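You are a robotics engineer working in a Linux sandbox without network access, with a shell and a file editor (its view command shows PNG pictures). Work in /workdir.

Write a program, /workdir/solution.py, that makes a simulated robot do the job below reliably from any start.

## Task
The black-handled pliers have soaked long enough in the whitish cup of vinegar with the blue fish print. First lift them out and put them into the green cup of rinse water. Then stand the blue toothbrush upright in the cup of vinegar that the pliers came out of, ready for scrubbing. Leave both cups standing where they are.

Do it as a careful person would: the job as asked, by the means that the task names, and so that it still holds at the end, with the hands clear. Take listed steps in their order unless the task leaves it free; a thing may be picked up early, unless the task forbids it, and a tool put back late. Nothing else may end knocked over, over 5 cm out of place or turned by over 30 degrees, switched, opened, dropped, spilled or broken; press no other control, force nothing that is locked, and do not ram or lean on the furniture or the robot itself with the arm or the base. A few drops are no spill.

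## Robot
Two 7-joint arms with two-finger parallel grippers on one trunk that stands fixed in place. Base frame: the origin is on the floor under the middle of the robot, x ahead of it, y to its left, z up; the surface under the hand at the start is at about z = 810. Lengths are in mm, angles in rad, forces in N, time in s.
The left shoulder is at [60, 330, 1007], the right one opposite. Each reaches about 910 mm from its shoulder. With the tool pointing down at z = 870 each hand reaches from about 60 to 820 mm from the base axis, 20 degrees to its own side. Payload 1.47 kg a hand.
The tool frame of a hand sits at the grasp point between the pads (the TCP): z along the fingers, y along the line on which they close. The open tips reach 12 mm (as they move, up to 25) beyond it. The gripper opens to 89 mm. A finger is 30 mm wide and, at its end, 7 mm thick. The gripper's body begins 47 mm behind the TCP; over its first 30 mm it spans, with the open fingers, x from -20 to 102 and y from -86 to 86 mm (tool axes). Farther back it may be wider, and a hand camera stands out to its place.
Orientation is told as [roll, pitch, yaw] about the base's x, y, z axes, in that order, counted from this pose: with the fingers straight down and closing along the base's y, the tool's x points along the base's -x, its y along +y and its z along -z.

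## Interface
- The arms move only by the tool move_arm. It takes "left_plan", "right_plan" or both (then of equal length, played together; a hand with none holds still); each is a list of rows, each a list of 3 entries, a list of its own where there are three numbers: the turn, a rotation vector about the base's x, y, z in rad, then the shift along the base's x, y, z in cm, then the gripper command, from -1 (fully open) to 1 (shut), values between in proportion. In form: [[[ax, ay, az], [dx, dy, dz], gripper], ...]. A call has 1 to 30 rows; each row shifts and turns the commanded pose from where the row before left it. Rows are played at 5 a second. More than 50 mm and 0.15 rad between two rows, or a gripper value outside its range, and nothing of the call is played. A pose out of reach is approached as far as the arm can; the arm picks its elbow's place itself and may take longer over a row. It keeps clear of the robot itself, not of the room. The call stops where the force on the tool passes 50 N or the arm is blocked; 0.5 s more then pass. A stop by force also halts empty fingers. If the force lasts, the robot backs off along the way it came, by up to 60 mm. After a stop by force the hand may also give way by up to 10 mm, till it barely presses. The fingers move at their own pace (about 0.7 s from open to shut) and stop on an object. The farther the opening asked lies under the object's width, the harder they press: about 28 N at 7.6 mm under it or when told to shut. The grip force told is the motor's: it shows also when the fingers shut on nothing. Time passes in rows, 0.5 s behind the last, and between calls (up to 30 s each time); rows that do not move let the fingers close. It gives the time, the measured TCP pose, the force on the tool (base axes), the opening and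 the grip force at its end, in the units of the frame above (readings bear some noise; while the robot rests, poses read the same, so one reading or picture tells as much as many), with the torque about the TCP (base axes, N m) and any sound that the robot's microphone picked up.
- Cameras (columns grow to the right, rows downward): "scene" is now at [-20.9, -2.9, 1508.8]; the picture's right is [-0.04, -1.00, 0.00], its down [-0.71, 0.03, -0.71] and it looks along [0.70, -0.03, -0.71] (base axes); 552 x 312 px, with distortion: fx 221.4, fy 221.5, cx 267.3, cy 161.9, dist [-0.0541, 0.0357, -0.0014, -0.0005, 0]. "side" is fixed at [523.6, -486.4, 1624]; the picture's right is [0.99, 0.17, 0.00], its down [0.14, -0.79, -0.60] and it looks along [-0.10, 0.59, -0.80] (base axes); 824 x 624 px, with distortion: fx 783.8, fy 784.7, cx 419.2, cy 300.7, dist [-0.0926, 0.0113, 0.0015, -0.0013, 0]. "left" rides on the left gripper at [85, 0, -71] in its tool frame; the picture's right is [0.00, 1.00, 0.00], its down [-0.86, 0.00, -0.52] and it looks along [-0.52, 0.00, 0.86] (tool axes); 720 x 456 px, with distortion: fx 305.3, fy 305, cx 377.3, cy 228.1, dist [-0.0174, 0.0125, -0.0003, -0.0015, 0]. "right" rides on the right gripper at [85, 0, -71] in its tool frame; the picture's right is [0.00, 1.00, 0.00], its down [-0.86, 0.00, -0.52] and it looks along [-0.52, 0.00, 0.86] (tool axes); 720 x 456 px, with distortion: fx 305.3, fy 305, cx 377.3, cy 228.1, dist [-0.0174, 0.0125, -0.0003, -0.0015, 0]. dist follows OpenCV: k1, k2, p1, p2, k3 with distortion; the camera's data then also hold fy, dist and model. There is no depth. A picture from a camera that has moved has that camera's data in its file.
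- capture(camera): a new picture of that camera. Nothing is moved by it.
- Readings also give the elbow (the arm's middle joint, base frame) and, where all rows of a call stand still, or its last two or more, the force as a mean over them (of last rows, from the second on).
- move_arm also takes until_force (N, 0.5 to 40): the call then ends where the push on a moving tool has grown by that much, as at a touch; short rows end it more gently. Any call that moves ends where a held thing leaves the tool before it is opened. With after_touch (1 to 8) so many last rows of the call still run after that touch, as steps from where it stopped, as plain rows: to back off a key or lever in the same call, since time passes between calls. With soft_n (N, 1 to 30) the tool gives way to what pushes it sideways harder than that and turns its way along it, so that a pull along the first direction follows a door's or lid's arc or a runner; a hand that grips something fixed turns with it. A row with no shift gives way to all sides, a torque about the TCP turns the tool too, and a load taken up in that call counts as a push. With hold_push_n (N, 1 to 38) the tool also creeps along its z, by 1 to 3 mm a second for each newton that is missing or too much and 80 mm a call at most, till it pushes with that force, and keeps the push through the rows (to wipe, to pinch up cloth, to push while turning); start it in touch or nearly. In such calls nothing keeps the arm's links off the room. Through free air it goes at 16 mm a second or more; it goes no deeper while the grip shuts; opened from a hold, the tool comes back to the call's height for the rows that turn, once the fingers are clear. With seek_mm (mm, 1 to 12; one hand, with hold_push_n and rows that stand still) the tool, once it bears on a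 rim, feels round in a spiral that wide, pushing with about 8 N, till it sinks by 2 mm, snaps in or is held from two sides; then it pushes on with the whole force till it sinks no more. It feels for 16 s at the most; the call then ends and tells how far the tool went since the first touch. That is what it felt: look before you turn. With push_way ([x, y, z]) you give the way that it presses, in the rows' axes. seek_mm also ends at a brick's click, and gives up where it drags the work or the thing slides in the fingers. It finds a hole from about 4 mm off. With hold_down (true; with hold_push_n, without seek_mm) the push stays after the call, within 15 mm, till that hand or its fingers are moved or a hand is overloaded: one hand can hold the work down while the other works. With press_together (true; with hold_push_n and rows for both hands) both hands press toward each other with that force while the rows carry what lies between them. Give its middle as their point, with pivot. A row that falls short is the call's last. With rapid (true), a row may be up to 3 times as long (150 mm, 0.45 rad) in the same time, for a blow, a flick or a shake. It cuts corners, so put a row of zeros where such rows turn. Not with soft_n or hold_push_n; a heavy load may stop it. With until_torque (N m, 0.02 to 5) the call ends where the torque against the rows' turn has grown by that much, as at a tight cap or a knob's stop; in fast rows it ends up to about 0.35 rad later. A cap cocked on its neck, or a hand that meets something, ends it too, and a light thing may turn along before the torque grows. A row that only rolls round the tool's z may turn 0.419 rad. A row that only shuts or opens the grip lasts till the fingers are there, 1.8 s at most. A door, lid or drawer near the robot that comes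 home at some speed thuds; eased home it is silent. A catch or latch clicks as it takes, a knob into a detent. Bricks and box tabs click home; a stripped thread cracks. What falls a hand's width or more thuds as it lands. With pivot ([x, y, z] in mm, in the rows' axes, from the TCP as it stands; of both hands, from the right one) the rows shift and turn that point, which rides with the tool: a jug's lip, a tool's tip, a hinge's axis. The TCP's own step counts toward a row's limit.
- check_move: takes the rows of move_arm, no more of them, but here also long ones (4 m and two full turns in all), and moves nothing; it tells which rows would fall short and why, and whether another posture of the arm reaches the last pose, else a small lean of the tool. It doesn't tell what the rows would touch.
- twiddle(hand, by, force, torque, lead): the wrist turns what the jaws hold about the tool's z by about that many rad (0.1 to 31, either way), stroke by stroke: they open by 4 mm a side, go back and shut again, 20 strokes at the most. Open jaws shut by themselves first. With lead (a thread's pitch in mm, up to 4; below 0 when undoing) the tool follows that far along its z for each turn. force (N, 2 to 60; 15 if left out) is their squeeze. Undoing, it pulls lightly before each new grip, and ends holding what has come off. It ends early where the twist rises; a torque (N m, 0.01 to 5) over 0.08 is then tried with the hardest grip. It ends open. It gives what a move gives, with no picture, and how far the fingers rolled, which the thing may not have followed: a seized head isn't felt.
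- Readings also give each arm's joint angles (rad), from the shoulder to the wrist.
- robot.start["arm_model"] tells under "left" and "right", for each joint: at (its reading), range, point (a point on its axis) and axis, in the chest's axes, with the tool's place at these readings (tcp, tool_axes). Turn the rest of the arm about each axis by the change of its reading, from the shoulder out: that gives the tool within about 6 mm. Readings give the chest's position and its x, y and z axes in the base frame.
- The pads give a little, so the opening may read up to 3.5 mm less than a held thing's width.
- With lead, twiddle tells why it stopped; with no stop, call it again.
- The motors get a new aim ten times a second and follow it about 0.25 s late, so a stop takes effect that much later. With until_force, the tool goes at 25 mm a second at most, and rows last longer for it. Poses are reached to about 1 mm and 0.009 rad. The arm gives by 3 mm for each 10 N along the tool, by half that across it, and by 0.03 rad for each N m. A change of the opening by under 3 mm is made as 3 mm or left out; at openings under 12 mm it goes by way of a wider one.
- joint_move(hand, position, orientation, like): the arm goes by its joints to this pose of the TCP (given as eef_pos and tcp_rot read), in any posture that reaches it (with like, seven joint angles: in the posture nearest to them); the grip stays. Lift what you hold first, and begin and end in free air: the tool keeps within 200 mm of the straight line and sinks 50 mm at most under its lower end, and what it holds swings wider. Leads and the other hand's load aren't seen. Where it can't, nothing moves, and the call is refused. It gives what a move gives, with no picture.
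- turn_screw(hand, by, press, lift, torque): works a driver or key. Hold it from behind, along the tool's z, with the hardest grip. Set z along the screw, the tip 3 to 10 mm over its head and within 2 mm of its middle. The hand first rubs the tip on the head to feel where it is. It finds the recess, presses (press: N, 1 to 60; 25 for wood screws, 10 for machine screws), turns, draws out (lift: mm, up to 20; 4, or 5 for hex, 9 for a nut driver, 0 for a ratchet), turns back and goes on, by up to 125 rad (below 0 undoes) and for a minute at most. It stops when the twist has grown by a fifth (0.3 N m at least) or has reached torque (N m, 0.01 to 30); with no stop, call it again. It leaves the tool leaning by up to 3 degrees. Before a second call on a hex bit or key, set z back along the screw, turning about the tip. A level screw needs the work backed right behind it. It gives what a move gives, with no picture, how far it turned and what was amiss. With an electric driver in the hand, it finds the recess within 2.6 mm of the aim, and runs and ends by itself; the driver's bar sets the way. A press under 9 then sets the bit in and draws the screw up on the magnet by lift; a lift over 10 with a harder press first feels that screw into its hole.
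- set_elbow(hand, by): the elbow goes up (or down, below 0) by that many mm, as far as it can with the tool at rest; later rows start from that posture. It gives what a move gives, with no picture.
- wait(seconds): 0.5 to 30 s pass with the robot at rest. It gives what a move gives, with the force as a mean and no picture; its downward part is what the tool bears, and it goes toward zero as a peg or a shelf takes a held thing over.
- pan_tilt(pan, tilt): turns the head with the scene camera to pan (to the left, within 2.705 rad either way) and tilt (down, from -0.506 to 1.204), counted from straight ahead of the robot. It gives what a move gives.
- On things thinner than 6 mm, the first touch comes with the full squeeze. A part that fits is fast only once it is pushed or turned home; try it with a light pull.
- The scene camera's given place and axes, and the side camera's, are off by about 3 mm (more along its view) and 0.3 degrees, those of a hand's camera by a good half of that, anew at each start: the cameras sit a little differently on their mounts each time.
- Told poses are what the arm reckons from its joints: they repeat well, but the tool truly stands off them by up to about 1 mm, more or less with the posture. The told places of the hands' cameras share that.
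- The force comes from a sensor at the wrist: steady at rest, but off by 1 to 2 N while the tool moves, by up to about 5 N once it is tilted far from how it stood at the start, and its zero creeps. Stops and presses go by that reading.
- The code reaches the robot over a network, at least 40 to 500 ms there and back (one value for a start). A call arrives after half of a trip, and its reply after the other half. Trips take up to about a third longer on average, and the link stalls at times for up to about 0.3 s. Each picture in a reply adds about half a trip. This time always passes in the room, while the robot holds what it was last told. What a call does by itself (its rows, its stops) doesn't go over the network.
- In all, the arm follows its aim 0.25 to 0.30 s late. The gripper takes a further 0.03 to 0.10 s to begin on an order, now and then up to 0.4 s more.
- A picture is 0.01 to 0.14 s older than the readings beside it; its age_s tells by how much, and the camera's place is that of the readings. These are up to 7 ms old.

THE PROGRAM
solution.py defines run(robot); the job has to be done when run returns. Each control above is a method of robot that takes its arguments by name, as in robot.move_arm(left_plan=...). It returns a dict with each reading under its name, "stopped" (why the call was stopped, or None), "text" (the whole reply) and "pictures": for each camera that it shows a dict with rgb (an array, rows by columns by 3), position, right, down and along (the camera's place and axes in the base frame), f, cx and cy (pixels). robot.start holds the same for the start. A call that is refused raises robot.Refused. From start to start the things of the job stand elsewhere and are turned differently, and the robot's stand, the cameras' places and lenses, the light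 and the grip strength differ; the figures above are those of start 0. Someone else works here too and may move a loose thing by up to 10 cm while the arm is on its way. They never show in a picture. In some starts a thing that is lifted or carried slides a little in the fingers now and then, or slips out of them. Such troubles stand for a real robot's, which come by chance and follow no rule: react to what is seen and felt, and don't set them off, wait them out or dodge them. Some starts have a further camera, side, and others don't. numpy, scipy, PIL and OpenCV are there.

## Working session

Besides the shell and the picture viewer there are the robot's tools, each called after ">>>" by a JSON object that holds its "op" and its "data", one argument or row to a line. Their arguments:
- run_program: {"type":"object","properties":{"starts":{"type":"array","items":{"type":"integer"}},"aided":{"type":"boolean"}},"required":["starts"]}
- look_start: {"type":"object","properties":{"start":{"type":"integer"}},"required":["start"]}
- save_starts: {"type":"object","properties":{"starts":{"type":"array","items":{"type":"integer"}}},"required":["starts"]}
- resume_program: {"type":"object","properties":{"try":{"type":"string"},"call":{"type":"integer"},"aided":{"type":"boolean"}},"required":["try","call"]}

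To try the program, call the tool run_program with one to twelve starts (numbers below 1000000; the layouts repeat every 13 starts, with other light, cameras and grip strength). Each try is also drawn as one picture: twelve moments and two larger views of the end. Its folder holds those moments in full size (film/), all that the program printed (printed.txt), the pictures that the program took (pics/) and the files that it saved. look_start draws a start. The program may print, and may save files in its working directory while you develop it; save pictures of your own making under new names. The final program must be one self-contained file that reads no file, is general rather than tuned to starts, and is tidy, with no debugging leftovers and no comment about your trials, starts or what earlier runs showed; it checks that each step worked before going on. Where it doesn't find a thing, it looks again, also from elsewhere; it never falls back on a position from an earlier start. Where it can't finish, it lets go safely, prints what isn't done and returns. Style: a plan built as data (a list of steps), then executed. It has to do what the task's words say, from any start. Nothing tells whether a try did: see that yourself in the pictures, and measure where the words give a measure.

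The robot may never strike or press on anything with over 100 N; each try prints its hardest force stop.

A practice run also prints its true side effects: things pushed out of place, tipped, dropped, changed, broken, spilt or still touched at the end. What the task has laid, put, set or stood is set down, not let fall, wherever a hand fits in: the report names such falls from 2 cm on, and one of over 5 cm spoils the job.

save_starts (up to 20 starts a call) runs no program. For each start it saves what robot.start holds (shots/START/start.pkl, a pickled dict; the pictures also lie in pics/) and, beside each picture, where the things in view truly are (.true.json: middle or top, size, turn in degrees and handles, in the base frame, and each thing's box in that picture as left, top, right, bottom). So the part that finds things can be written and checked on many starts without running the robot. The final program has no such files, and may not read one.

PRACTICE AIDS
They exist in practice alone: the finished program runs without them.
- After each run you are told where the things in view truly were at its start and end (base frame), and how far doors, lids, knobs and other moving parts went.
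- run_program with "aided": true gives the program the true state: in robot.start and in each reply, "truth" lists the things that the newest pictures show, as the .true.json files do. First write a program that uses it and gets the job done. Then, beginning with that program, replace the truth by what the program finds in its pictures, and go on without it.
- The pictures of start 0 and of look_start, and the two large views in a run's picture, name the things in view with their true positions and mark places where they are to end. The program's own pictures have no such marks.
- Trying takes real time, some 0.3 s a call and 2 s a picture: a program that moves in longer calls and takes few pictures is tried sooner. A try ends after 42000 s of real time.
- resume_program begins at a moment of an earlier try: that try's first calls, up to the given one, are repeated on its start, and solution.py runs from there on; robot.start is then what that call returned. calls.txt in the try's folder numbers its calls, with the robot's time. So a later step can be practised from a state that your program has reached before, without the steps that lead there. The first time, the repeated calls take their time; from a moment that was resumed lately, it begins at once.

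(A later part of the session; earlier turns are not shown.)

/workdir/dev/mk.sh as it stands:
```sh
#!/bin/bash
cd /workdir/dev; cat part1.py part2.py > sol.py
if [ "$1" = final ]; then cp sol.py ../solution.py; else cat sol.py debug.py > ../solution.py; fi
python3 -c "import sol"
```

>>> {"op": "run_program", "data": {
  "starts": [326,330,331,334,335,336,338,341],
  "aided": true
}}

```text
start 326: the program ran to its end; ended at 195 s after 119 calls; force stops 0; side effects: none; picture: runs/049_start326/film.png
truly, at the start (base frame, mm): long-nose pliers middle [741.0, 72.0, 889.0], turned -155.0 degrees; rinse cup middle [492.0, -301.0, 877.0], turned 39.0 degrees; blue toothbrush middle [634.0, 214.0, 818.0], turned -105.0 degrees; soak cup top [730.0, 78.0, 814.0], turned -90.0 degrees
truly, at the end (base frame, mm): long-nose pliers middle [505.0, -317.0, 893.0], turned 173.0 degrees; rinse cup middle [492.0, -301.0, 877.0], turned 39.0 degrees; blue toothbrush middle [757.0, 86.0, 907.0], turned 12.0 degrees; soak cup top [730.0, 78.0, 814.0], turned -90.0 degrees; pliers handle middle [513.0, -292.0, 897.0], turned to 0.2 degrees (shut 0.0, open 42.0)
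truly, parts that move: pliers handle turns from 0 (shut) to 42 (open) degrees: -0 at the start, -0 to 0.2 on the way, 0.2 at the end
carry the toothbrush over the vinegar cup: laid far
The pliers are in the rinse cup and the toothbrush stands in the vinegar cup.

start 330: the program ran to its end; ended at 184 s after 117 calls; force stops 0; side effects: none; picture: runs/049_start330/film.png
truly, at the start (base frame, mm): long-nose pliers middle [715.0, 154.0, 889.0], turned -155.0 degrees; rinse cup middle [782.0, 27.0, 877.0], turned -136.0 degrees; blue toothbrush middle [536.0, 261.0, 818.0], turned -10.0 degrees; soak cup top [704.0, 160.0, 814.0], turned -90.0 degrees
truly, at the end (base frame, mm): long-nose pliers middle [796.0, 12.0, 893.0], turned -176.0 degrees; rinse cup middle [782.0, 27.0, 877.0], turned -136.0 degrees; blue toothbrush middle [733.0, 160.0, 907.0], turned 9.0 degrees
truly, parts that move: pliers handle turns from 0 (shut) to 42 (open) degrees: -0 at the start, -0 to 0.2 on the way, 0.2 at the end
carry the toothbrush over the vinegar cup: laid far
The pliers are in the rinse cup and the toothbrush stands in the vinegar cup.

start 331: the program ran to its end; ended at 215 s after 117 calls; force stops 0; side effects: none; picture: runs/049_start331/film.png
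truly, at the start (base frame, mm): long-nose pliers middle [691.0, 73.0, 889.0], turned -155.0 degrees; rinse cup middle [619.0, -99.0, 877.0], turned -88.0 degrees; blue toothbrush middle [598.0, 238.0, 818.0], turned -107.0 degrees; soak cup top [680.0, 79.0, 814.0], turned -90.0 degrees
truly, at the end (base frame, mm): long-nose pliers middle [630.0, -117.0, 893.0], turned 170.0 degrees; rinse cup middle [619.0, -99.0, 877.0], turned -88.0 degrees; blue toothbrush middle [709.0, 76.0, 907.0], turned -3.0 degrees
truly, parts that move: pliers handle turns from 0 (shut) to 42 (open) degrees: -0 at the start, -0 to 0.2 on the way, 0.2 at the end; dial turns from 0 (shut) to 355 (open) degrees: 0 at the start, 0 to 0 on the way, 0 at the end
carry the toothbrush over the vinegar cup: laid far
grasp the toothbrush: the place of the toothbrush has changed
The pliers are in the rinse cup and the toothbrush stands in the vinegar cup.

start 334: the program ran to its end; ended at 195 s after 116 calls; force stops 0; side effects: none; picture: runs/049_start334/film.png
truly, at the start (base frame, mm): long-nose pliers middle [759.0, 104.0, 889.0], turned -155.0 degrees; rinse cup middle [674.0, -112.0, 877.0], turned -38.0 degrees; blue toothbrush middle [599.0, 236.0, 818.0], turned 20.0 degrees; soak cup top [748.0, 110.0, 814.0], turned -90.0 degrees
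truly, at the end (base frame, mm): long-nose pliers middle [688.0, -126.0, 893.0], turned -180.0 degrees; rinse cup middle [674.0, -112.0, 877.0], turned -38.0 degrees; blue toothbrush middle [779.0, 110.0, 908.0], turned -14.0 degrees; soak cup top [748.0, 110.0, 814.0], turned -90.0 degrees
truly, parts that move: pliers handle turns from 0 (shut) to 42 (open) degrees: -0 at the start, -0 to 0.2 on the way, 0.2 at the end; dial turns from 0 (shut) to 355 (open) degrees: 0 at the start, 0 to 0 on the way, 0 at the end
carry the toothbrush over the vinegar cup: the left arm was stopped: stopped in row 15 (left hand): the held thing left the tool; the commanded pose is now the measured one
The pliers are in the rinse cup and the toothbrush stands in the vinegar cup.

start 335: the program ran to its end; ended at 251 s after 142 calls; force stops 0; side effects: none; picture: runs/049_start335/film.png
truly, at the start (base frame, mm): long-nose pliers middle [709.0, 154.0, 889.0], turned -155.0 degrees; rinse cup middle [498.0, 37.0, 877.0], turned -95.0 degrees; blue toothbrush middle [372.0, 65.0, 818.0], turned -82.0 degrees; soak cup top [698.0, 160.0, 814.0], turned -90.0 degrees
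truly, at the end (base frame, mm): long-nose pliers middle [517.0, 32.0, 893.0], turned -145.0 degrees; rinse cup middle [498.0, 37.0, 877.0], turned -95.0 degrees; blue toothbrush middle [726.0, 165.0, 907.0], turned -1.0 degrees
truly, parts that move: pliers handle turns from 0 (shut) to 42 (open) degrees: -0 at the start, -0 to 0.3 on the way, 0.2 at the end
lift the toothbrush: the left arm was stopped: stopped in row 3 (left hand): the held thing left the tool; the commanded pose is now the measured one
carry the toothbrush over the vinegar cup: laid far
The pliers are in the rinse cup and the toothbrush stands in the vinegar cup.

start 336: the program ran to its end; ended at 181 s after 109 calls; force stops 0; side effects: none; picture: runs/049_start336/film.png
truly, at the start (base frame, mm): long-nose pliers middle [659.0, 154.0, 889.0], turned -155.0 degrees; rinse cup middle [518.0, -86.0, 877.0], turned 87.0 degrees; blue toothbrush middle [477.0, 289.0, 818.0], turned 52.0 degrees; soak cup top [648.0, 160.0, 814.0], turned -90.0 degrees; pliers handle middle [650.0, 178.0, 893.0], turned to -0.0 degrees (shut 0.0, open 42.0)
truly, at the end (base frame, mm): long-nose pliers middle [523.0, -108.0, 894.0], turned 168.0 degrees; rinse cup middle [518.0, -86.0, 877.0], turned 87.0 degrees; blue toothbrush middle [677.0, 159.0, 907.0], turned 3.0 degrees; soak cup top [648.0, 160.0, 814.0], turned -90.0 degrees
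truly, parts that move: pliers handle turns from 0 (shut) to 42 (open) degrees: -0 at the start, -0 to 0.2 on the way, 0.2 at the end; dial turns from 0 (shut) to 355 (open) degrees: 0 at the start, 0 to 0 on the way, 0 at the end
carry the toothbrush over the vinegar cup: laid far
The pliers are in the rinse cup and the toothbrush stands in the vinegar cup.

start 338: the program ran to its end; ended at 197 s after 107 calls; force stops 0; side effects: none; picture: runs/049_start338/film.png
truly, at the start (base frame, mm): long-nose pliers middle [622.0, 154.0, 889.0], turned -155.0 degrees; rinse cup middle [567.0, -144.0, 877.0], turned 76.0 degrees; blue toothbrush middle [448.0, -2.0, 818.0], turned 13.0 degrees
truly, at the end (base frame, mm): long-nose pliers middle [573.0, -163.0, 893.0], turned 151.0 degrees; rinse cup middle [567.0, -144.0, 877.0], turned 76.0 degrees; blue toothbrush middle [641.0, 160.0, 908.0], turned 4.0 degrees
truly, parts that move: pliers handle turns from 0 (shut) to 42 (open) degrees: -0 at the start, -0 to 0.2 on the way, 0.2 at the end
carry the toothbrush over the vinegar cup: laid far
The pliers are in the rinse cup and the toothbrush stands in the vinegar cup.

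start 341: the program ran to its end; ended at 243 s after 134 calls; force stops 0; side effects: none; picture: runs/049_start341/film.png
truly, at the start (base frame, mm): long-nose pliers middle [691.0, 158.0, 889.0], turned -155.0 degrees; rinse cup middle [636.0, -36.0, 877.0], turned 148.0 degrees; blue toothbrush middle [513.0, 250.0, 818.0], turned 7.0 degrees; soak cup top [680.0, 164.0, 814.0], turned -90.0 degrees
truly, at the end (base frame, mm): long-nose pliers middle [650.0, -51.0, 893.0], turned -174.0 degrees; rinse cup middle [636.0, -36.0, 877.0], turned 148.0 degrees; blue toothbrush middle [707.0, 164.0, 907.0], turned 4.0 degrees
truly, parts that move: pliers handle turns from 0 (shut) to 42 (open) degrees: -0 at the start, -0 to 0.4 on the way, 0.4 at the end; dial turns from 0 (shut) to 355 (open) degrees: 0 at the start, 0 to 0 on the way, 0 at the end
grasp the toothbrush: the place of the toothbrush has changed
carry the toothbrush over the vinegar cup: laid far
The pliers are in the rinse cup and the toothbrush stands in the vinegar cup.
```

```bash
cd /workdir/dev; ./mk.sh final; cp ../solution.py final_v11.py; cd ..; wc -l solution.py; awk 'length>120' solution.py; grep -nE "truth|open\(|pickle|imwrite|json|debug|TODO|start [0-9]" solution.py; python3 -m pyflakes solution.py 2>&1 | head; python3 - <<'E'
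import ast,re
src=open('/workdir/solution.py').read(); t=ast.parse(src)
names=[n.name for n in ast.walk(t) if isinstance(n,(ast.FunctionDef,ast.ClassDef))]+[x.id for n in t.body if isinstance(n,ast.Assign) for x in n.targets if isinstance(x,ast.Name)]+[a.asname or a.name for n in t.body if isinstance(n,(ast.Import,ast.ImportFrom)) for a in n.names]
print('unused:',[n for n in set(names) if len(re.findall(r'\b'+re.escape(n)+r'\b',src))<2])
E
grep -n "print(" solution.py; python3 -c "print([ (n, n%13) for n in range(20007,20007+14*12,14)])"
```

```text
1523 solution.py
python3.13: No module named pyflakes
unused: []
1506:            print(f"{step.words}: {setback}")
1521:        print("Not done: " + "; ".join(step.words for step in undone))
1523:        print("The pliers are in the rinse cup and the toothbrush stands in the vinegar cup.")
[(20007, 0), (20021, 1), (20035, 2), (20049, 3), (20063, 4), (20077, 5), (20091, 6), (20105, 7), (20119, 8), (20133, 9), (20147, 10), (20161, 11)]
```

>>> {"op": "run_program", "data": {
  "starts": [20007,20021,20035,20049,20063,20077,20091,20105,20119,20133,20147,20161]
}}

```text
start 20007: the program ran to its end; ended at 194 s after 117 calls; force stops 0; side effects: none; picture: runs/050_start20007/film.png
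truly, at the start (base frame, mm): long-nose pliers middle [622.0, 154.0, 889.0], turned -155.0 degrees; rinse cup middle [567.0, -144.0, 877.0], turned 76.0 degrees; blue toothbrush middle [448.0, -2.0, 818.0], turned 13.0 degrees; soak cup top [611.0, 160.0, 814.0], turned -90.0 degrees; pliers handle middle [613.0, 178.0, 893.0], turned to -0.0 degrees (shut 0.0, open 42.0); fish print cup middle [611.0, 160.0, 877.0], turned -90.0 degrees
truly, at the end (base frame, mm): long-nose pliers middle [572.0, -164.0, 893.0], turned 157.0 degrees; rinse cup middle [567.0, -144.0, 877.0], turned 77.0 degrees; blue toothbrush middle [637.0, 171.0, 907.0], turned 26.0 degrees
truly, parts that move: pliers handle turns from 0 (shut) to 42 (open) degrees: -0 at the start, -0 to 0.2 on the way, 0.2 at the end
lift the toothbrush: the left arm was stopped: stopped in row 3 (left hand): the held thing left the tool; the commanded pose is now the measured one
The pliers are in the rinse cup and the toothbrush stands in the vinegar cup.

start 20021: the program ran to its end; ended at 247 s after 159 calls; force stops 0; side effects: none; picture: runs/050_start20021/film.png
truly, at the start (base frame, mm): long-nose pliers middle [741.0, 72.0, 889.0], turned -155.0 degrees; rinse cup middle [492.0, -301.0, 877.0], turned 39.0 degrees; blue toothbrush middle [634.0, 214.0, 818.0], turned -105.0 degrees; soak cup top [730.0, 78.0, 814.0], turned -90.0 degrees
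truly, at the end (base frame, mm): long-nose pliers middle [502.0, -314.0, 895.0], turned -117.0 degrees; rinse cup middle [493.0, -300.0, 877.0], turned 38.0 degrees; blue toothbrush middle [760.0, 81.0, 908.0], turned 9.0 degrees; soak cup top [730.0, 78.0, 814.0], turned -90.0 degrees; pliers handle middle [514.0, -290.0, 897.0], turned to 0.0 degrees (shut 0.0, open 42.0)
truly, parts that move: pliers handle turns from 0 (shut) to 42 (open) degrees: -0 at the start, -0 to 0.3 on the way, 0 at the end
lift the toothbrush: the left arm was stopped: stopped in row 3 (left hand): the held thing left the tool; the commanded pose is now the measured one
lift the toothbrush: the left arm was stopped: stopped in row 3 (left hand): the held thing left the tool; the commanded pose is now the measured one
The pliers are in the rinse cup and the toothbrush stands in the vinegar cup.

start 20035: the program ran to its end; ended at 217 s after 118 calls; force stops 0; side effects: none; picture: runs/050_start20035/film.png
truly, at the start (base frame, mm): long-nose pliers middle [641.0, 191.0, 889.0], turned -155.0 degrees; rinse cup middle [464.0, 18.0, 877.0], turned 54.0 degrees; blue toothbrush middle [389.0, 166.0, 818.0], turned -143.0 degrees; soak cup top [630.0, 197.0, 814.0], turned -90.0 degrees
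truly, at the end (base frame, mm): long-nose pliers middle [484.0, 11.0, 893.0], turned -149.0 degrees; rinse cup middle [464.0, 18.0, 877.0], turned 54.0 degrees; blue toothbrush middle [659.0, 196.0, 907.0], turned 2.0 degrees; soak cup top [630.0, 197.0, 814.0], turned -90.0 degrees
truly, parts that move: pliers handle turns from 0 (shut) to 42 (open) degrees: -0 at the start, -0 to 0.3 on the way, 0.3 at the end
grasp the toothbrush: the place of the toothbrush has changed
reach over the toothbrush: no grasp of the toothbrush is in reach
The pliers are in the rinse cup and the toothbrush stands in the vinegar cup.

start 20049: the program ran to its end; ended at 135 s after 85 calls; force stops 0; side effects: none; picture: runs/050_start20049/film.png
truly, at the start (base frame, mm): long-nose pliers middle [691.0, 158.0, 889.0], turned -155.0 degrees; rinse cup middle [636.0, -36.0, 877.0], turned 148.0 degrees; blue toothbrush middle [513.0, 250.0, 818.0], turned 7.0 degrees; soak cup top [680.0, 164.0, 814.0], turned -90.0 degrees
truly, at the end (base frame, mm): long-nose pliers middle [651.0, -50.0, 893.0], turned -175.0 degrees; rinse cup middle [636.0, -36.0, 877.0], turned 148.0 degrees; blue toothbrush middle [709.0, 164.0, 907.0], turned -7.0 degrees
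truly, parts that move: pliers handle turns from 0 (shut) to 42 (open) degrees: -0 at the start, -0 to 0.4 on the way, 0.2 at the end
The pliers are in the rinse cup and the toothbrush stands in the vinegar cup.

start 20063: the program ran to its end; ended at 212 s after 120 calls; force stops 0; side effects: none; picture: runs/050_start20063/film.png
truly, at the start (base frame, mm): long-nose pliers middle [691.0, 110.0, 889.0], turned -155.0 degrees; rinse cup middle [504.0, 102.0, 877.0], turned -46.0 degrees; blue toothbrush middle [432.0, -109.0, 818.0], turned 110.0 degrees; soak cup top [680.0, 116.0, 814.0], turned -90.0 degrees
truly, at the end (base frame, mm): long-nose pliers middle [522.0, 99.0, 893.0], turned -136.0 degrees; rinse cup middle [502.0, 102.0, 877.0], turned -48.0 degrees; blue toothbrush middle [705.0, 128.0, 907.0], turned 25.0 degrees
truly, parts that move: pliers handle turns from 0 (shut) to 42 (open) degrees: -0 at the start, -0 to 0.2 on the way, 0.2 at the end
grasp the toothbrush: the place of the toothbrush has changed
reach over the toothbrush: no grasp of the toothbrush is in reach
The pliers are in the rinse cup and the toothbrush stands in the vinegar cup.

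start 20077: the program ran to its end; ended at 146 s after 83 calls; force stops 0; side effects: none; picture: runs/050_start20077/film.png
truly, at the start (base frame, mm): long-nose pliers middle [715.0, 154.0, 889.0], turned -155.0 degrees; rinse cup middle [782.0, 27.0, 877.0], turned -136.0 degrees; blue toothbrush middle [536.0, 261.0, 818.0], turned -10.0 degrees; soak cup top [704.0, 160.0, 814.0], turned -90.0 degrees
truly, at the end (base frame, mm): long-nose pliers middle [797.0, 13.0, 893.0], turned -179.0 degrees; rinse cup middle [782.0, 27.0, 877.0], turned -136.0 degrees; blue toothbrush middle [732.0, 160.0, 907.0], turned -2.0 degrees; soak cup top [704.0, 160.0, 814.0], turned -90.0 degrees
truly, parts that move: pliers handle turns from 0 (shut) to 42 (open) degrees: -0 at the start, -0 to 0.3 on the way, 0.3 at the end
The pliers are in the rinse cup and the toothbrush stands in the vinegar cup.

start 20091: the program ran to its end; ended at 141 s after 82 calls; force stops 0; side effects: none; picture: runs/050_start20091/film.png
truly, at the start (base frame, mm): long-nose pliers middle [691.0, 73.0, 889.0], turned -155.0 degrees; rinse cup middle [619.0, -99.0, 877.0], turned -88.0 degrees; blue toothbrush middle [598.0, 238.0, 818.0], turned -107.0 degrees; pliers handle middle [682.0, 97.0, 893.0], turned to -0.0 degrees (shut 0.0, open 42.0)
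truly, at the end (base frame, mm): long-nose pliers middle [627.0, -118.0, 893.0], turned 168.0 degrees; rinse cup middle [619.0, -99.0, 877.0], turned -88.0 degrees; blue toothbrush middle [709.0, 76.0, 907.0], turned -9.0 degrees
truly, parts that move: pliers handle turns from 0 (shut) to 42 (open) degrees: -0 at the start, -0 to 0.2 on the way, 0.2 at the end
The pliers are in the rinse cup and the toothbrush stands in the vinegar cup.

start 20105: the program ran to its end; ended at 199 s after 122 calls; force stops 0; side effects: none; picture: runs/050_start20105/film.png
truly, at the start (base frame, mm): long-nose pliers middle [612.0, 54.0, 889.0], turned -155.0 degrees; rinse cup middle [446.0, -38.0, 877.0], turned 35.0 degrees; blue toothbrush middle [473.0, 270.0, 818.0], turned 34.0 degrees; pliers handle middle [603.0, 78.0, 893.0], turned to -0.0 degrees (shut 0.0, open 42.0); fish print cup middle [601.0, 60.0, 877.0], turned -90.0 degrees
truly, at the end (base frame, mm): long-nose pliers middle [457.0, -56.0, 893.0], turned 159.0 degrees; rinse cup middle [446.0, -38.0, 877.0], turned 35.0 degrees; blue toothbrush middle [630.0, 54.0, 908.0], turned -13.0 degrees
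truly, parts that move: pliers handle turns from 0 (shut) to 42 (open) degrees: -0 at the start, -0 to 0.5 on the way, 0.5 at the end; dial turns from 0 (shut) to 355 (open) degrees: 0 at the start, 0 to 0 on the way, 0 at the end
grasp the toothbrush: the place of the toothbrush has changed
bring the toothbrush in from the table's edge: the left arm was stopped: stopped in row 1 (left hand): the held thing left the tool; the commanded pose is now the measured one
The pliers are in the rinse cup and the toothbrush stands in the vinegar cup.

start 20119: the program ran to its end; ended at 140 s after 84 calls; force stops 0; side effects: none; picture: runs/050_start20119/film.png
truly, at the start (base frame, mm): long-nose pliers middle [737.0, 54.0, 889.0], turned -155.0 degrees; rinse cup middle [458.0, -20.0, 877.0], turned -56.0 degrees; blue toothbrush middle [471.0, 135.0, 818.0], turned 23.0 degrees; soak cup top [726.0, 60.0, 814.0], turned -90.0 degrees
truly, at the end (base frame, mm): long-nose pliers middle [477.0, -28.0, 893.0], turned -145.0 degrees; rinse cup middle [458.0, -20.0, 877.0], turned -56.0 degrees; blue toothbrush middle [755.0, 57.0, 907.0], turned -8.0 degrees; soak cup top [726.0, 60.0, 814.0], turned -90.0 degrees
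truly, parts that move: pliers handle turns from 0 (shut) to 42 (open) degrees: -0 at the start, -0 to 0.3 on the way, 0.3 at the end
The pliers are in the rinse cup and the toothbrush stands in the vinegar cup.

start 20133: the program ran to its end; ended at 134 s after 81 calls; force stops 0; side effects: none; picture: runs/050_start20133/film.png
truly, at the start (base frame, mm): long-nose pliers middle [759.0, 104.0, 889.0], turned -155.0 degrees; rinse cup middle [674.0, -112.0, 877.0], turned -38.0 degrees; blue toothbrush middle [599.0, 236.0, 818.0], turned 20.0 degrees; soak cup top [748.0, 110.0, 814.0], turned -90.0 degrees
truly, at the end (base frame, mm): long-nose pliers middle [683.0, -130.0, 893.0], turned 166.0 degrees; rinse cup middle [674.0, -112.0, 877.0], turned -38.0 degrees; blue toothbrush middle [775.0, 108.0, 907.0], turned 7.0 degrees; soak cup top [748.0, 110.0, 814.0], turned -90.0 degrees
truly, parts that move: pliers handle turns from 0 (shut) to 42 (open) degrees: -0 at the start, -0 to 0.2 on the way, 0.2 at the end
The pliers are in the rinse cup and the toothbrush stands in the vinegar cup.

start 20147: the program ran to its end; ended at 146 s after 80 calls; force stops 0; side effects: none; picture: runs/050_start20147/film.png
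truly, at the start (base frame, mm): long-nose pliers middle [709.0, 154.0, 889.0], turned -155.0 degrees; rinse cup middle [498.0, 37.0, 877.0], turned -95.0 degrees; blue toothbrush middle [372.0, 65.0, 818.0], turned -82.0 degrees; soak cup top [698.0, 160.0, 814.0], turned -90.0 degrees
truly, at the end (base frame, mm): long-nose pliers middle [518.0, 32.0, 893.0], turned -142.0 degrees; rinse cup middle [498.0, 37.0, 877.0], turned -95.0 degrees; blue toothbrush middle [726.0, 160.0, 907.0], turned -1.0 degrees; soak cup top [698.0, 161.0, 814.0], turned -90.0 degrees
truly, parts that move: pliers handle turns from 0 (shut) to 42 (open) degrees: -0 at the start, -0 to 0.3 on the way, 0.2 at the end
The pliers are in the rinse cup and the toothbrush stands in the vinegar cup.

start 20161: the program ran to its end; ended at 150 s after 82 calls; force stops 0; side effects: none; picture: runs/050_start20161/film.png
truly, at the start (base frame, mm): long-nose pliers middle [659.0, 154.0, 889.0], turned -155.0 degrees; rinse cup middle [518.0, -86.0, 877.0], turned 87.0 degrees; blue toothbrush middle [477.0, 289.0, 818.0], turned 52.0 degrees; soak cup top [648.0, 160.0, 814.0], turned -90.0 degrees
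truly, at the end (base frame, mm): long-nose pliers middle [524.0, -106.0, 893.0], turned 155.0 degrees; rinse cup middle [518.0, -86.0, 877.0], turned 87.0 degrees; blue toothbrush middle [677.0, 160.0, 907.0], turned -10.0 degrees; soak cup top [648.0, 160.0, 814.0], turned -90.0 degrees
truly, parts that move: pliers handle turns from 0 (shut) to 42 (open) degrees: -0 at the start, -0 to 0.2 on the way, 0.2 at the end; dial turns from 0 (shut) to 355 (open) degrees: 0 at the start, 0 to 0 on the way, 0 at the end
The pliers are in the rinse cup and the toothbrush stands in the vinegar cup.
```

```bash
cd /workdir; ls runs/050_start20021/film runs/050_start20021/pics | head -60; python3 - <<'E'
import cv2,glob,numpy as np
ims=[]
for d in sorted(glob.glob('runs/050_*')):
    f=sorted(glob.glob(d+'/film/*'))[-1]
    fs=[x for x in sorted(glob.glob(d+'/film/*')) if 'end' not in x]
    im=cv2.imread(fs[-1]); h,w=im.shape[:2]
    im=cv2.resize(im[int(.12*h):int(.62*h),int(.28*w):int(.78*w)],(480,272),interpolation=cv2.INTER_CUBIC)
    cv2.putText(im,d[-5:],(6,22),0,.7,(0,0,255),2); ims.append(im)
cv2.imwrite('dev/ends.png',np.vstack([np.hstack(ims[i:i+3]) for i in range(0,12,3)]))
E
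```

```text
runs/050_start20021/film:
00_0s.png
01_20s.png
02_40s.png
03_53s.png
04_70s.png
05_90s.png
06_109s.png
07_130s.png
08_157s.png
09_175s.png
10_212s.png
11_247s.png

runs/050_start20021/pics:
000_left.json
000_left.png
000_right.json
000_right.png
000_scene.json
000_scene.png
000_side.json
000_side.png
007_left.json
007_left.png
010_left.json
010_left.png
013_left.json
013_left.png
016_left.json
016_left.png
021_left.json
021_left.png
025_left.json
025_left.png
026_right.json
026_right.png
029_right.json
029_right.png
031_left.json
031_left.png
032_right.json
032_right.png
035_left.json
035_left.png
050_right.json
050_right.png
057_left.json
057_left.png
062_left.json
062_left.png
065_left.json
065_left.png
070_left.json
070_left.png
082_right.json
082_right.png
086_right.json
086_right.png
089_right.json
```

View /workdir/dev/ends.png

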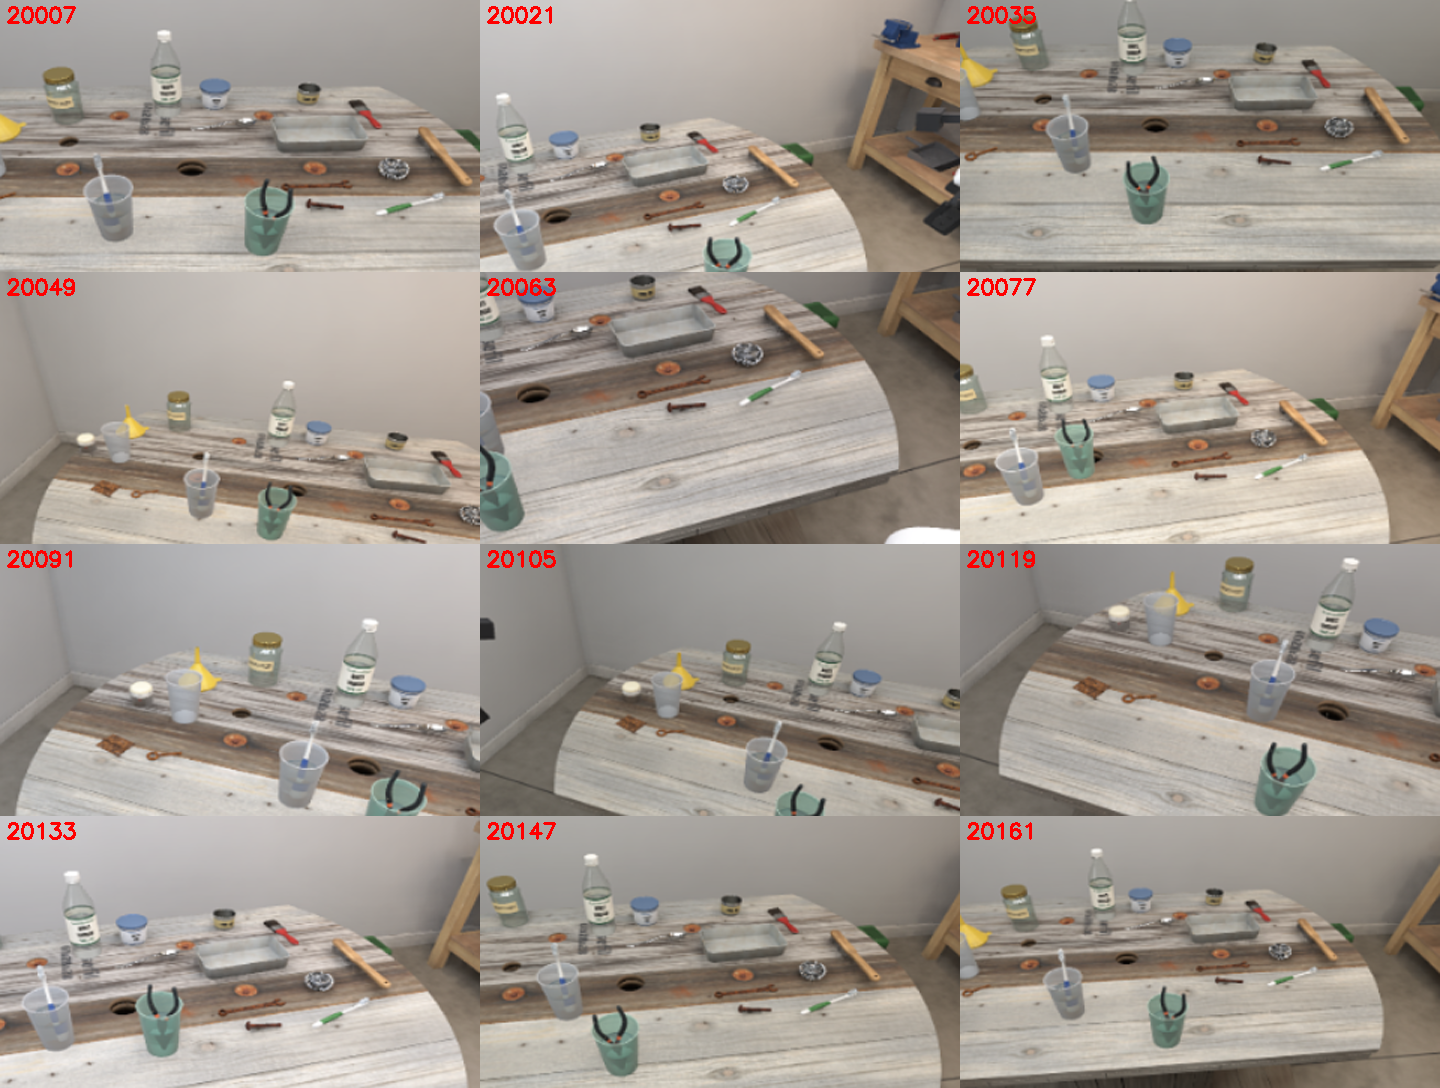

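View /workdir/runs/050_start20021/film.png

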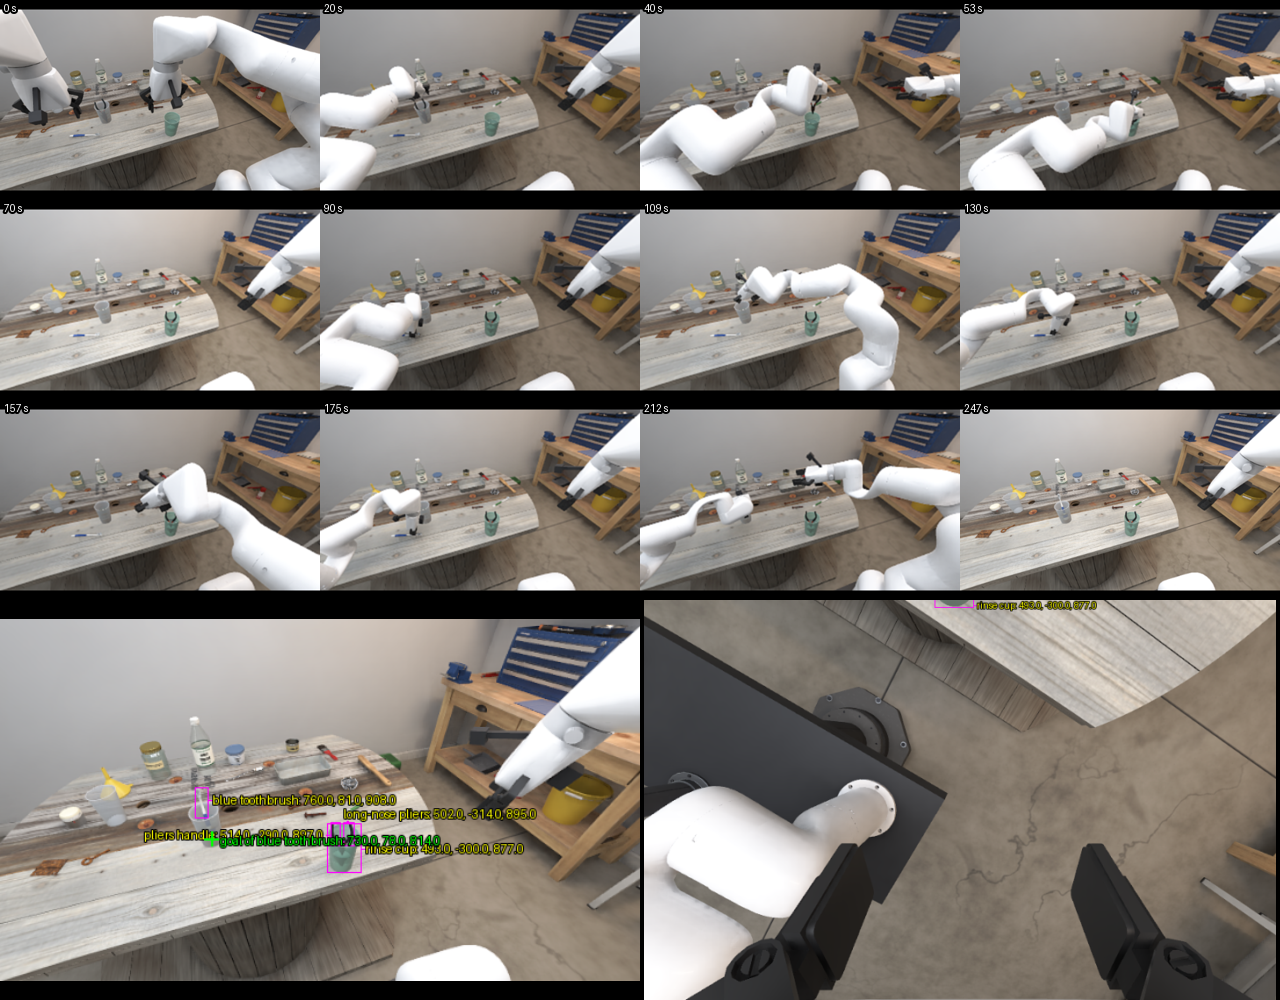

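View /workdir/runs/050_start20063/film/../film.png

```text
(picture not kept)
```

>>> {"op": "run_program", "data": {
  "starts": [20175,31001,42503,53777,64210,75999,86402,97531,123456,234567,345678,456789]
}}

```text
start 20175: the program ran to its end; ended at 301 s after 156 calls; force stops 0; side effects: none; picture: runs/051_start20175/film.png
truly, at the start (base frame, mm): long-nose pliers middle [726.0, 104.0, 889.0], turned -155.0 degrees; rinse cup middle [660.0, -174.0, 877.0], turned -153.0 degrees; blue toothbrush middle [434.0, -113.0, 818.0], turned 102.0 degrees; soak cup top [715.0, 110.0, 814.0], turned -90.0 degrees
truly, at the end (base frame, mm): long-nose pliers middle [669.0, -191.0, 892.0], turned 144.0 degrees; rinse cup middle [660.0, -174.0, 877.0], turned -153.0 degrees; blue toothbrush middle [744.0, 116.0, 907.0], turned 23.0 degrees; soak cup top [715.0, 110.0, 814.0], turned -90.0 degrees
truly, parts that move: pliers handle turns from 0 (shut) to 42 (open) degrees: -0 at the start, -0 to 0.3 on the way, 0.3 at the end
grasp the toothbrush: the toothbrush did not show under the hand
bring the toothbrush in from the table's edge: the right arm was stopped: stopped in row 1 (right hand): the held thing left the tool; the commanded pose is now the measured one
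lift the toothbrush: the right arm was stopped: stopped in row 3 (right hand): the held thing left the tool; the commanded pose is now the measured one
The pliers are in the rinse cup and the toothbrush stands in the vinegar cup.

start 31001: the program ran to its end; ended at 158 s after 87 calls; force stops 0; side effects: none; picture: runs/051_start31001/film.png
truly, at the start (base frame, mm): long-nose pliers middle [759.0, 104.0, 889.0], turned -155.0 degrees; rinse cup middle [674.0, -112.0, 877.0], turned -38.0 degrees; blue toothbrush middle [599.0, 236.0, 818.0], turned 21.0 degrees; soak cup top [748.0, 110.0, 814.0], turned -90.0 degrees
truly, at the end (base frame, mm): long-nose pliers middle [688.0, -126.0, 893.0], turned -177.0 degrees; rinse cup middle [674.0, -112.0, 877.0], turned -38.0 degrees; blue toothbrush middle [778.0, 110.0, 908.0], turned 6.0 degrees; soak cup top [748.0, 110.0, 814.0], turned -90.0 degrees
truly, parts that move: pliers handle turns from 0 (shut) to 42 (open) degrees: -0 at the start, -0 to 0.3 on the way, 0.2 at the end
The pliers are in the rinse cup and the toothbrush stands in the vinegar cup.

start 42503: the program ran to its end; ended at 312 s after 156 calls; force stops 0; side effects: none; picture: runs/051_start42503/film.png
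truly, at the start (base frame, mm): long-nose pliers middle [691.0, 73.0, 889.0], turned -155.0 degrees; rinse cup middle [619.0, -99.0, 877.0], turned -88.0 degrees; blue toothbrush middle [598.0, 238.0, 818.0], turned -107.0 degrees
truly, at the end (base frame, mm): long-nose pliers middle [632.0, -115.0, 893.0], turned -180.0 degrees; rinse cup middle [619.0, -99.0, 877.0], turned -88.0 degrees; blue toothbrush middle [710.0, 76.0, 908.0], turned -6.0 degrees
truly, parts that move: pliers handle turns from 0 (shut) to 42 (open) degrees: -0 at the start, -0 to 0.3 on the way, 0.3 at the end; dial turns from 0 (shut) to 355 (open) degrees: 0 at the start, 0 to 0 on the way, 0 at the end
grasp the toothbrush: the place of the toothbrush has changed
reach over the toothbrush: no grasp of the toothbrush is in reach
make room round the toothbrush: the left arm was stopped: stopped in row 7 (left hand): the held thing left the tool; the commanded pose is now the measured one
reach over the toothbrush: no grasp of the toothbrush is in reach
The pliers are in the rinse cup and the toothbrush stands in the vinegar cup.

start 53777: the program ran to its end; ended at 149 s after 83 calls; force stops 0; side effects: none; picture: runs/051_start53777/film.png
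truly, at the start (base frame, mm): long-nose pliers middle [759.0, 104.0, 889.0], turned -155.0 degrees; rinse cup middle [674.0, -112.0, 877.0], turned -38.0 degrees; blue toothbrush middle [599.0, 236.0, 818.0], turned 21.0 degrees; soak cup top [748.0, 110.0, 814.0], turned -90.0 degrees
truly, at the end (base frame, mm): long-nose pliers middle [689.0, -125.0, 893.0], turned 171.0 degrees; rinse cup middle [674.0, -112.0, 877.0], turned -38.0 degrees; blue toothbrush middle [776.0, 105.0, 907.0], turned -1.0 degrees; soak cup top [748.0, 110.0, 814.0], turned -90.0 degrees
truly, parts that move: pliers handle turns from 0 (shut) to 42 (open) degrees: -0 at the start, -0 to 0.3 on the way, 0.2 at the end
The pliers are in the rinse cup and the toothbrush stands in the vinegar cup.

start 64210: the program ran to its end; ended at 147 s after 85 calls; force stops 0; side effects: none; picture: runs/051_start64210/film.png
truly, at the start (base frame, mm): long-nose pliers middle [691.0, 158.0, 889.0], turned -155.0 degrees; rinse cup middle [636.0, -36.0, 877.0], turned 148.0 degrees; blue toothbrush middle [513.0, 250.0, 818.0], turned 7.0 degrees; soak cup top [680.0, 164.0, 814.0], turned -90.0 degrees
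truly, at the end (base frame, mm): long-nose pliers middle [651.0, -50.0, 893.0], turned -179.0 degrees; rinse cup middle [636.0, -36.0, 877.0], turned 148.0 degrees; blue toothbrush middle [708.0, 163.0, 907.0], turned 2.0 degrees; soak cup top [680.0, 164.0, 814.0], turned -90.0 degrees
truly, parts that move: pliers handle turns from 0 (shut) to 42 (open) degrees: -0 at the start, -0 to 0.3 on the way, 0.1 at the end
The pliers are in the rinse cup and the toothbrush stands in the vinegar cup.

start 75999: the program ran to its end; ended at 172 s after 99 calls; force stops 0; side effects: none; picture: runs/051_start75999/film.png
truly, at the start (base frame, mm): long-nose pliers middle [741.0, 72.0, 889.0], turned -155.0 degrees; rinse cup middle [492.0, -301.0, 877.0], turned 39.0 degrees; blue toothbrush middle [634.0, 214.0, 818.0], turned -105.0 degrees; soak cup top [730.0, 78.0, 814.0], turned -90.0 degrees
truly, at the end (base frame, mm): long-nose pliers middle [504.0, -319.0, 894.0], turned 176.0 degrees; rinse cup middle [492.0, -301.0, 877.0], turned 40.0 degrees; blue toothbrush middle [759.0, 82.0, 907.0], turned 16.0 degrees; soak cup top [730.0, 78.0, 814.0], turned -90.0 degrees; pliers handle middle [515.0, -296.0, 897.0], turned to 0.2 degrees (shut 0.0, open 42.0)
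truly, parts that move: pliers handle turns from 0 (shut) to 42 (open) degrees: -0 at the start, -0 to 0.2 on the way, 0.2 at the end
grasp the toothbrush: the place of the toothbrush has changed
The pliers are in the rinse cup and the toothbrush stands in the vinegar cup.

start 86402: the program ran to its end; ended at 148 s after 86 calls; force stops 0; side effects: none; picture: runs/051_start86402/film.png
truly, at the start (base frame, mm): long-nose pliers middle [691.0, 110.0, 889.0], turned -155.0 degrees; rinse cup middle [504.0, 102.0, 877.0], turned -46.0 degrees; blue toothbrush middle [432.0, -109.0, 818.0], turned 110.0 degrees
truly, at the end (base frame, mm): long-nose pliers middle [525.0, 100.0, 893.0], turned -133.0 degrees; rinse cup middle [504.0, 102.0, 877.0], turned -46.0 degrees; blue toothbrush middle [707.0, 127.0, 907.0], turned 18.0 degrees
truly, parts that move: pliers handle turns from 0 (shut) to 42 (open) degrees: -0 at the start, -0 to 0.3 on the way, 0.3 at the end
The pliers are in the rinse cup and the toothbrush stands in the vinegar cup.

start 97531: the program ran to its end; ended at 200 s after 104 calls; force stops 0; side effects: none; picture: runs/051_start97531/film.png
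truly, at the start (base frame, mm): long-nose pliers middle [715.0, 154.0, 889.0], turned -155.0 degrees; rinse cup middle [782.0, 27.0, 877.0], turned -136.0 degrees; blue toothbrush middle [536.0, 261.0, 818.0], turned -10.0 degrees; soak cup top [704.0, 160.0, 814.0], turned -90.0 degrees
truly, at the end (base frame, mm): long-nose pliers middle [797.0, 13.0, 893.0], turned -177.0 degrees; rinse cup middle [782.0, 27.0, 877.0], turned -136.0 degrees; blue toothbrush middle [733.0, 157.0, 907.0], turned 5.0 degrees; soak cup top [704.0, 160.0, 814.0], turned -90.0 degrees
truly, parts that move: pliers handle turns from 0 (shut) to 42 (open) degrees: -0 at the start, -0 to 0.3 on the way, 0.3 at the end
grasp the toothbrush: the toothbrush did not show under the hand
The pliers are in the rinse cup and the toothbrush stands in the vinegar cup.

start 123456: the program ran to its end; ended at 293 s after 181 calls; force stops 0; side effects: none; picture: runs/051_start123456/film.png
truly, at the start (base frame, mm): long-nose pliers middle [737.0, 54.0, 889.0], turned -155.0 degrees; rinse cup middle [458.0, -20.0, 877.0], turned -56.0 degrees; blue toothbrush middle [471.0, 135.0, 818.0], turned 24.0 degrees; soak cup top [726.0, 60.0, 814.0], turned -90.0 degrees
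truly, at the end (base frame, mm): long-nose pliers middle [472.0, -36.0, 893.0], turned -177.0 degrees; rinse cup middle [458.0, -20.0, 877.0], turned -56.0 degrees; blue toothbrush middle [755.0, 60.0, 907.0], turned -8.0 degrees; soak cup top [726.0, 60.0, 814.0], turned -90.0 degrees
truly, parts that move: pliers handle turns from 0 (shut) to 42 (open) degrees: -0 at the start, -0 to 0.3 on the way, 0.3 at the end
lift the toothbrush: the left arm was stopped: stopped in row 3 (left hand): the held thing left the tool; the commanded pose is now the measured one
lift the toothbrush: the left arm was stopped: stopped in row 3 (left hand): the held thing left the tool; the commanded pose is now the measured one
lift the toothbrush: the left arm was stopped: stopped in row 3 (left hand): the held thing left the tool; the commanded pose is now the measured one
grasp the toothbrush: the place of the toothbrush has changed
The pliers are in the rinse cup and the toothbrush stands in the vinegar cup.

start 234567: the program ran to its end; ended at 172 s after 89 calls; force stops 0; side effects: none; picture: runs/051_start234567/film.png
truly, at the start (base frame, mm): long-nose pliers middle [737.0, 54.0, 889.0], turned -155.0 degrees; rinse cup middle [458.0, -20.0, 877.0], turned -56.0 degrees; blue toothbrush middle [471.0, 135.0, 818.0], turned 23.0 degrees; soak cup top [726.0, 60.0, 814.0], turned -90.0 degrees
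truly, at the end (base frame, mm): long-nose pliers middle [473.0, -29.0, 891.0], turned 135.0 degrees; rinse cup middle [458.0, -20.0, 877.0], turned -56.0 degrees; blue toothbrush middle [755.0, 57.0, 908.0], turned 3.0 degrees; soak cup top [726.0, 60.0, 814.0], turned -90.0 degrees
truly, parts that move: pliers handle turns from 0 (shut) to 42 (open) degrees: -0 at the start, -0 to 0.2 on the way, 0 at the end
The pliers are in the rinse cup and the toothbrush stands in the vinegar cup.

start 345678: the program ran to its end; ended at 163 s after 88 calls; force stops 0; side effects: none; picture: runs/051_start345678/film.png
truly, at the start (base frame, mm): long-nose pliers middle [737.0, 54.0, 889.0], turned -155.0 degrees; rinse cup middle [458.0, -20.0, 877.0], turned -56.0 degrees; blue toothbrush middle [471.0, 135.0, 818.0], turned 23.0 degrees; soak cup top [726.0, 60.0, 814.0], turned -90.0 degrees
truly, at the end (base frame, mm): long-nose pliers middle [475.0, -33.0, 893.0], turned -167.0 degrees; rinse cup middle [458.0, -20.0, 877.0], turned -56.0 degrees; blue toothbrush middle [756.0, 54.0, 908.0], turned -7.0 degrees; soak cup top [726.0, 60.0, 814.0], turned -90.0 degrees
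truly, parts that move: pliers handle turns from 0 (shut) to 42 (open) degrees: -0 at the start, -0 to 0.3 on the way, 0.3 at the end
The pliers are in the rinse cup and the toothbrush stands in the vinegar cup.

start 456789: the program ran to its end; ended at 184 s after 99 calls; force stops 0; side effects: none; picture: runs/051_start456789/film.png
truly, at the start (base frame, mm): long-nose pliers middle [737.0, 54.0, 889.0], turned -155.0 degrees; rinse cup middle [458.0, -20.0, 877.0], turned -56.0 degrees; blue toothbrush middle [471.0, 135.0, 818.0], turned 23.0 degrees; soak cup top [726.0, 60.0, 814.0], turned -90.0 degrees
truly, at the end (base frame, mm): long-nose pliers middle [475.0, -33.0, 894.0], turned -167.0 degrees; rinse cup middle [458.0, -20.0, 877.0], turned -56.0 degrees; blue toothbrush middle [756.0, 58.0, 908.0], turned -5.0 degrees; soak cup top [726.0, 60.0, 814.0], turned -90.0 degrees
truly, parts that move: pliers handle turns from 0 (shut) to 42 (open) degrees: -0 at the start, -0 to 0.3 on the way, 0.3 at the end
grasp the toothbrush: the toothbrush did not show under the hand
The pliers are in the rinse cup and the toothbrush stands in the vinegar cup.
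```

```bash
cd /workdir; python3 - <<'E'
import cv2,glob,numpy as np
ims=[]
for d in sorted(glob.glob('runs/051_*')):
    im=cv2.imread(sorted(glob.glob(d+'/film/*'))[-1]); h,w=im.shape[:2]
    im=cv2.resize(im[int(.15*h):int(.8*h),int(.15*w):int(.8*w)],(480,272),interpolation=cv2.INTER_CUBIC)
    cv2.putText(im,d.split('start')[1],(6,22),0,.7,(0,0,255),2); ims.append(im)
cv2.imwrite('dev/ends.png',np.vstack([np.hstack(ims[i:i+3]) for i in range(0,12,3)]))
E
grep -c "left the tool" runs/05[01]_*/printed.txt | grep -v ":0"; cat runs/05[01]_*/printed.txt | grep -c "left the tool"; grep -lE "has changed|did not show" runs/05[01]_*/printed.txt | wc -l; cmp solution.py dev/final_v11.py && cmp solution.py runs/051_start456789/solution.py && echo same
```

```text
runs/050_start20007/printed.txt:1
runs/050_start20021/printed.txt:2
runs/050_start20105/printed.txt:1
runs/051_start123456/printed.txt:3
runs/051_start20175/printed.txt:2
runs/051_start42503/printed.txt:1
10
9
same
```

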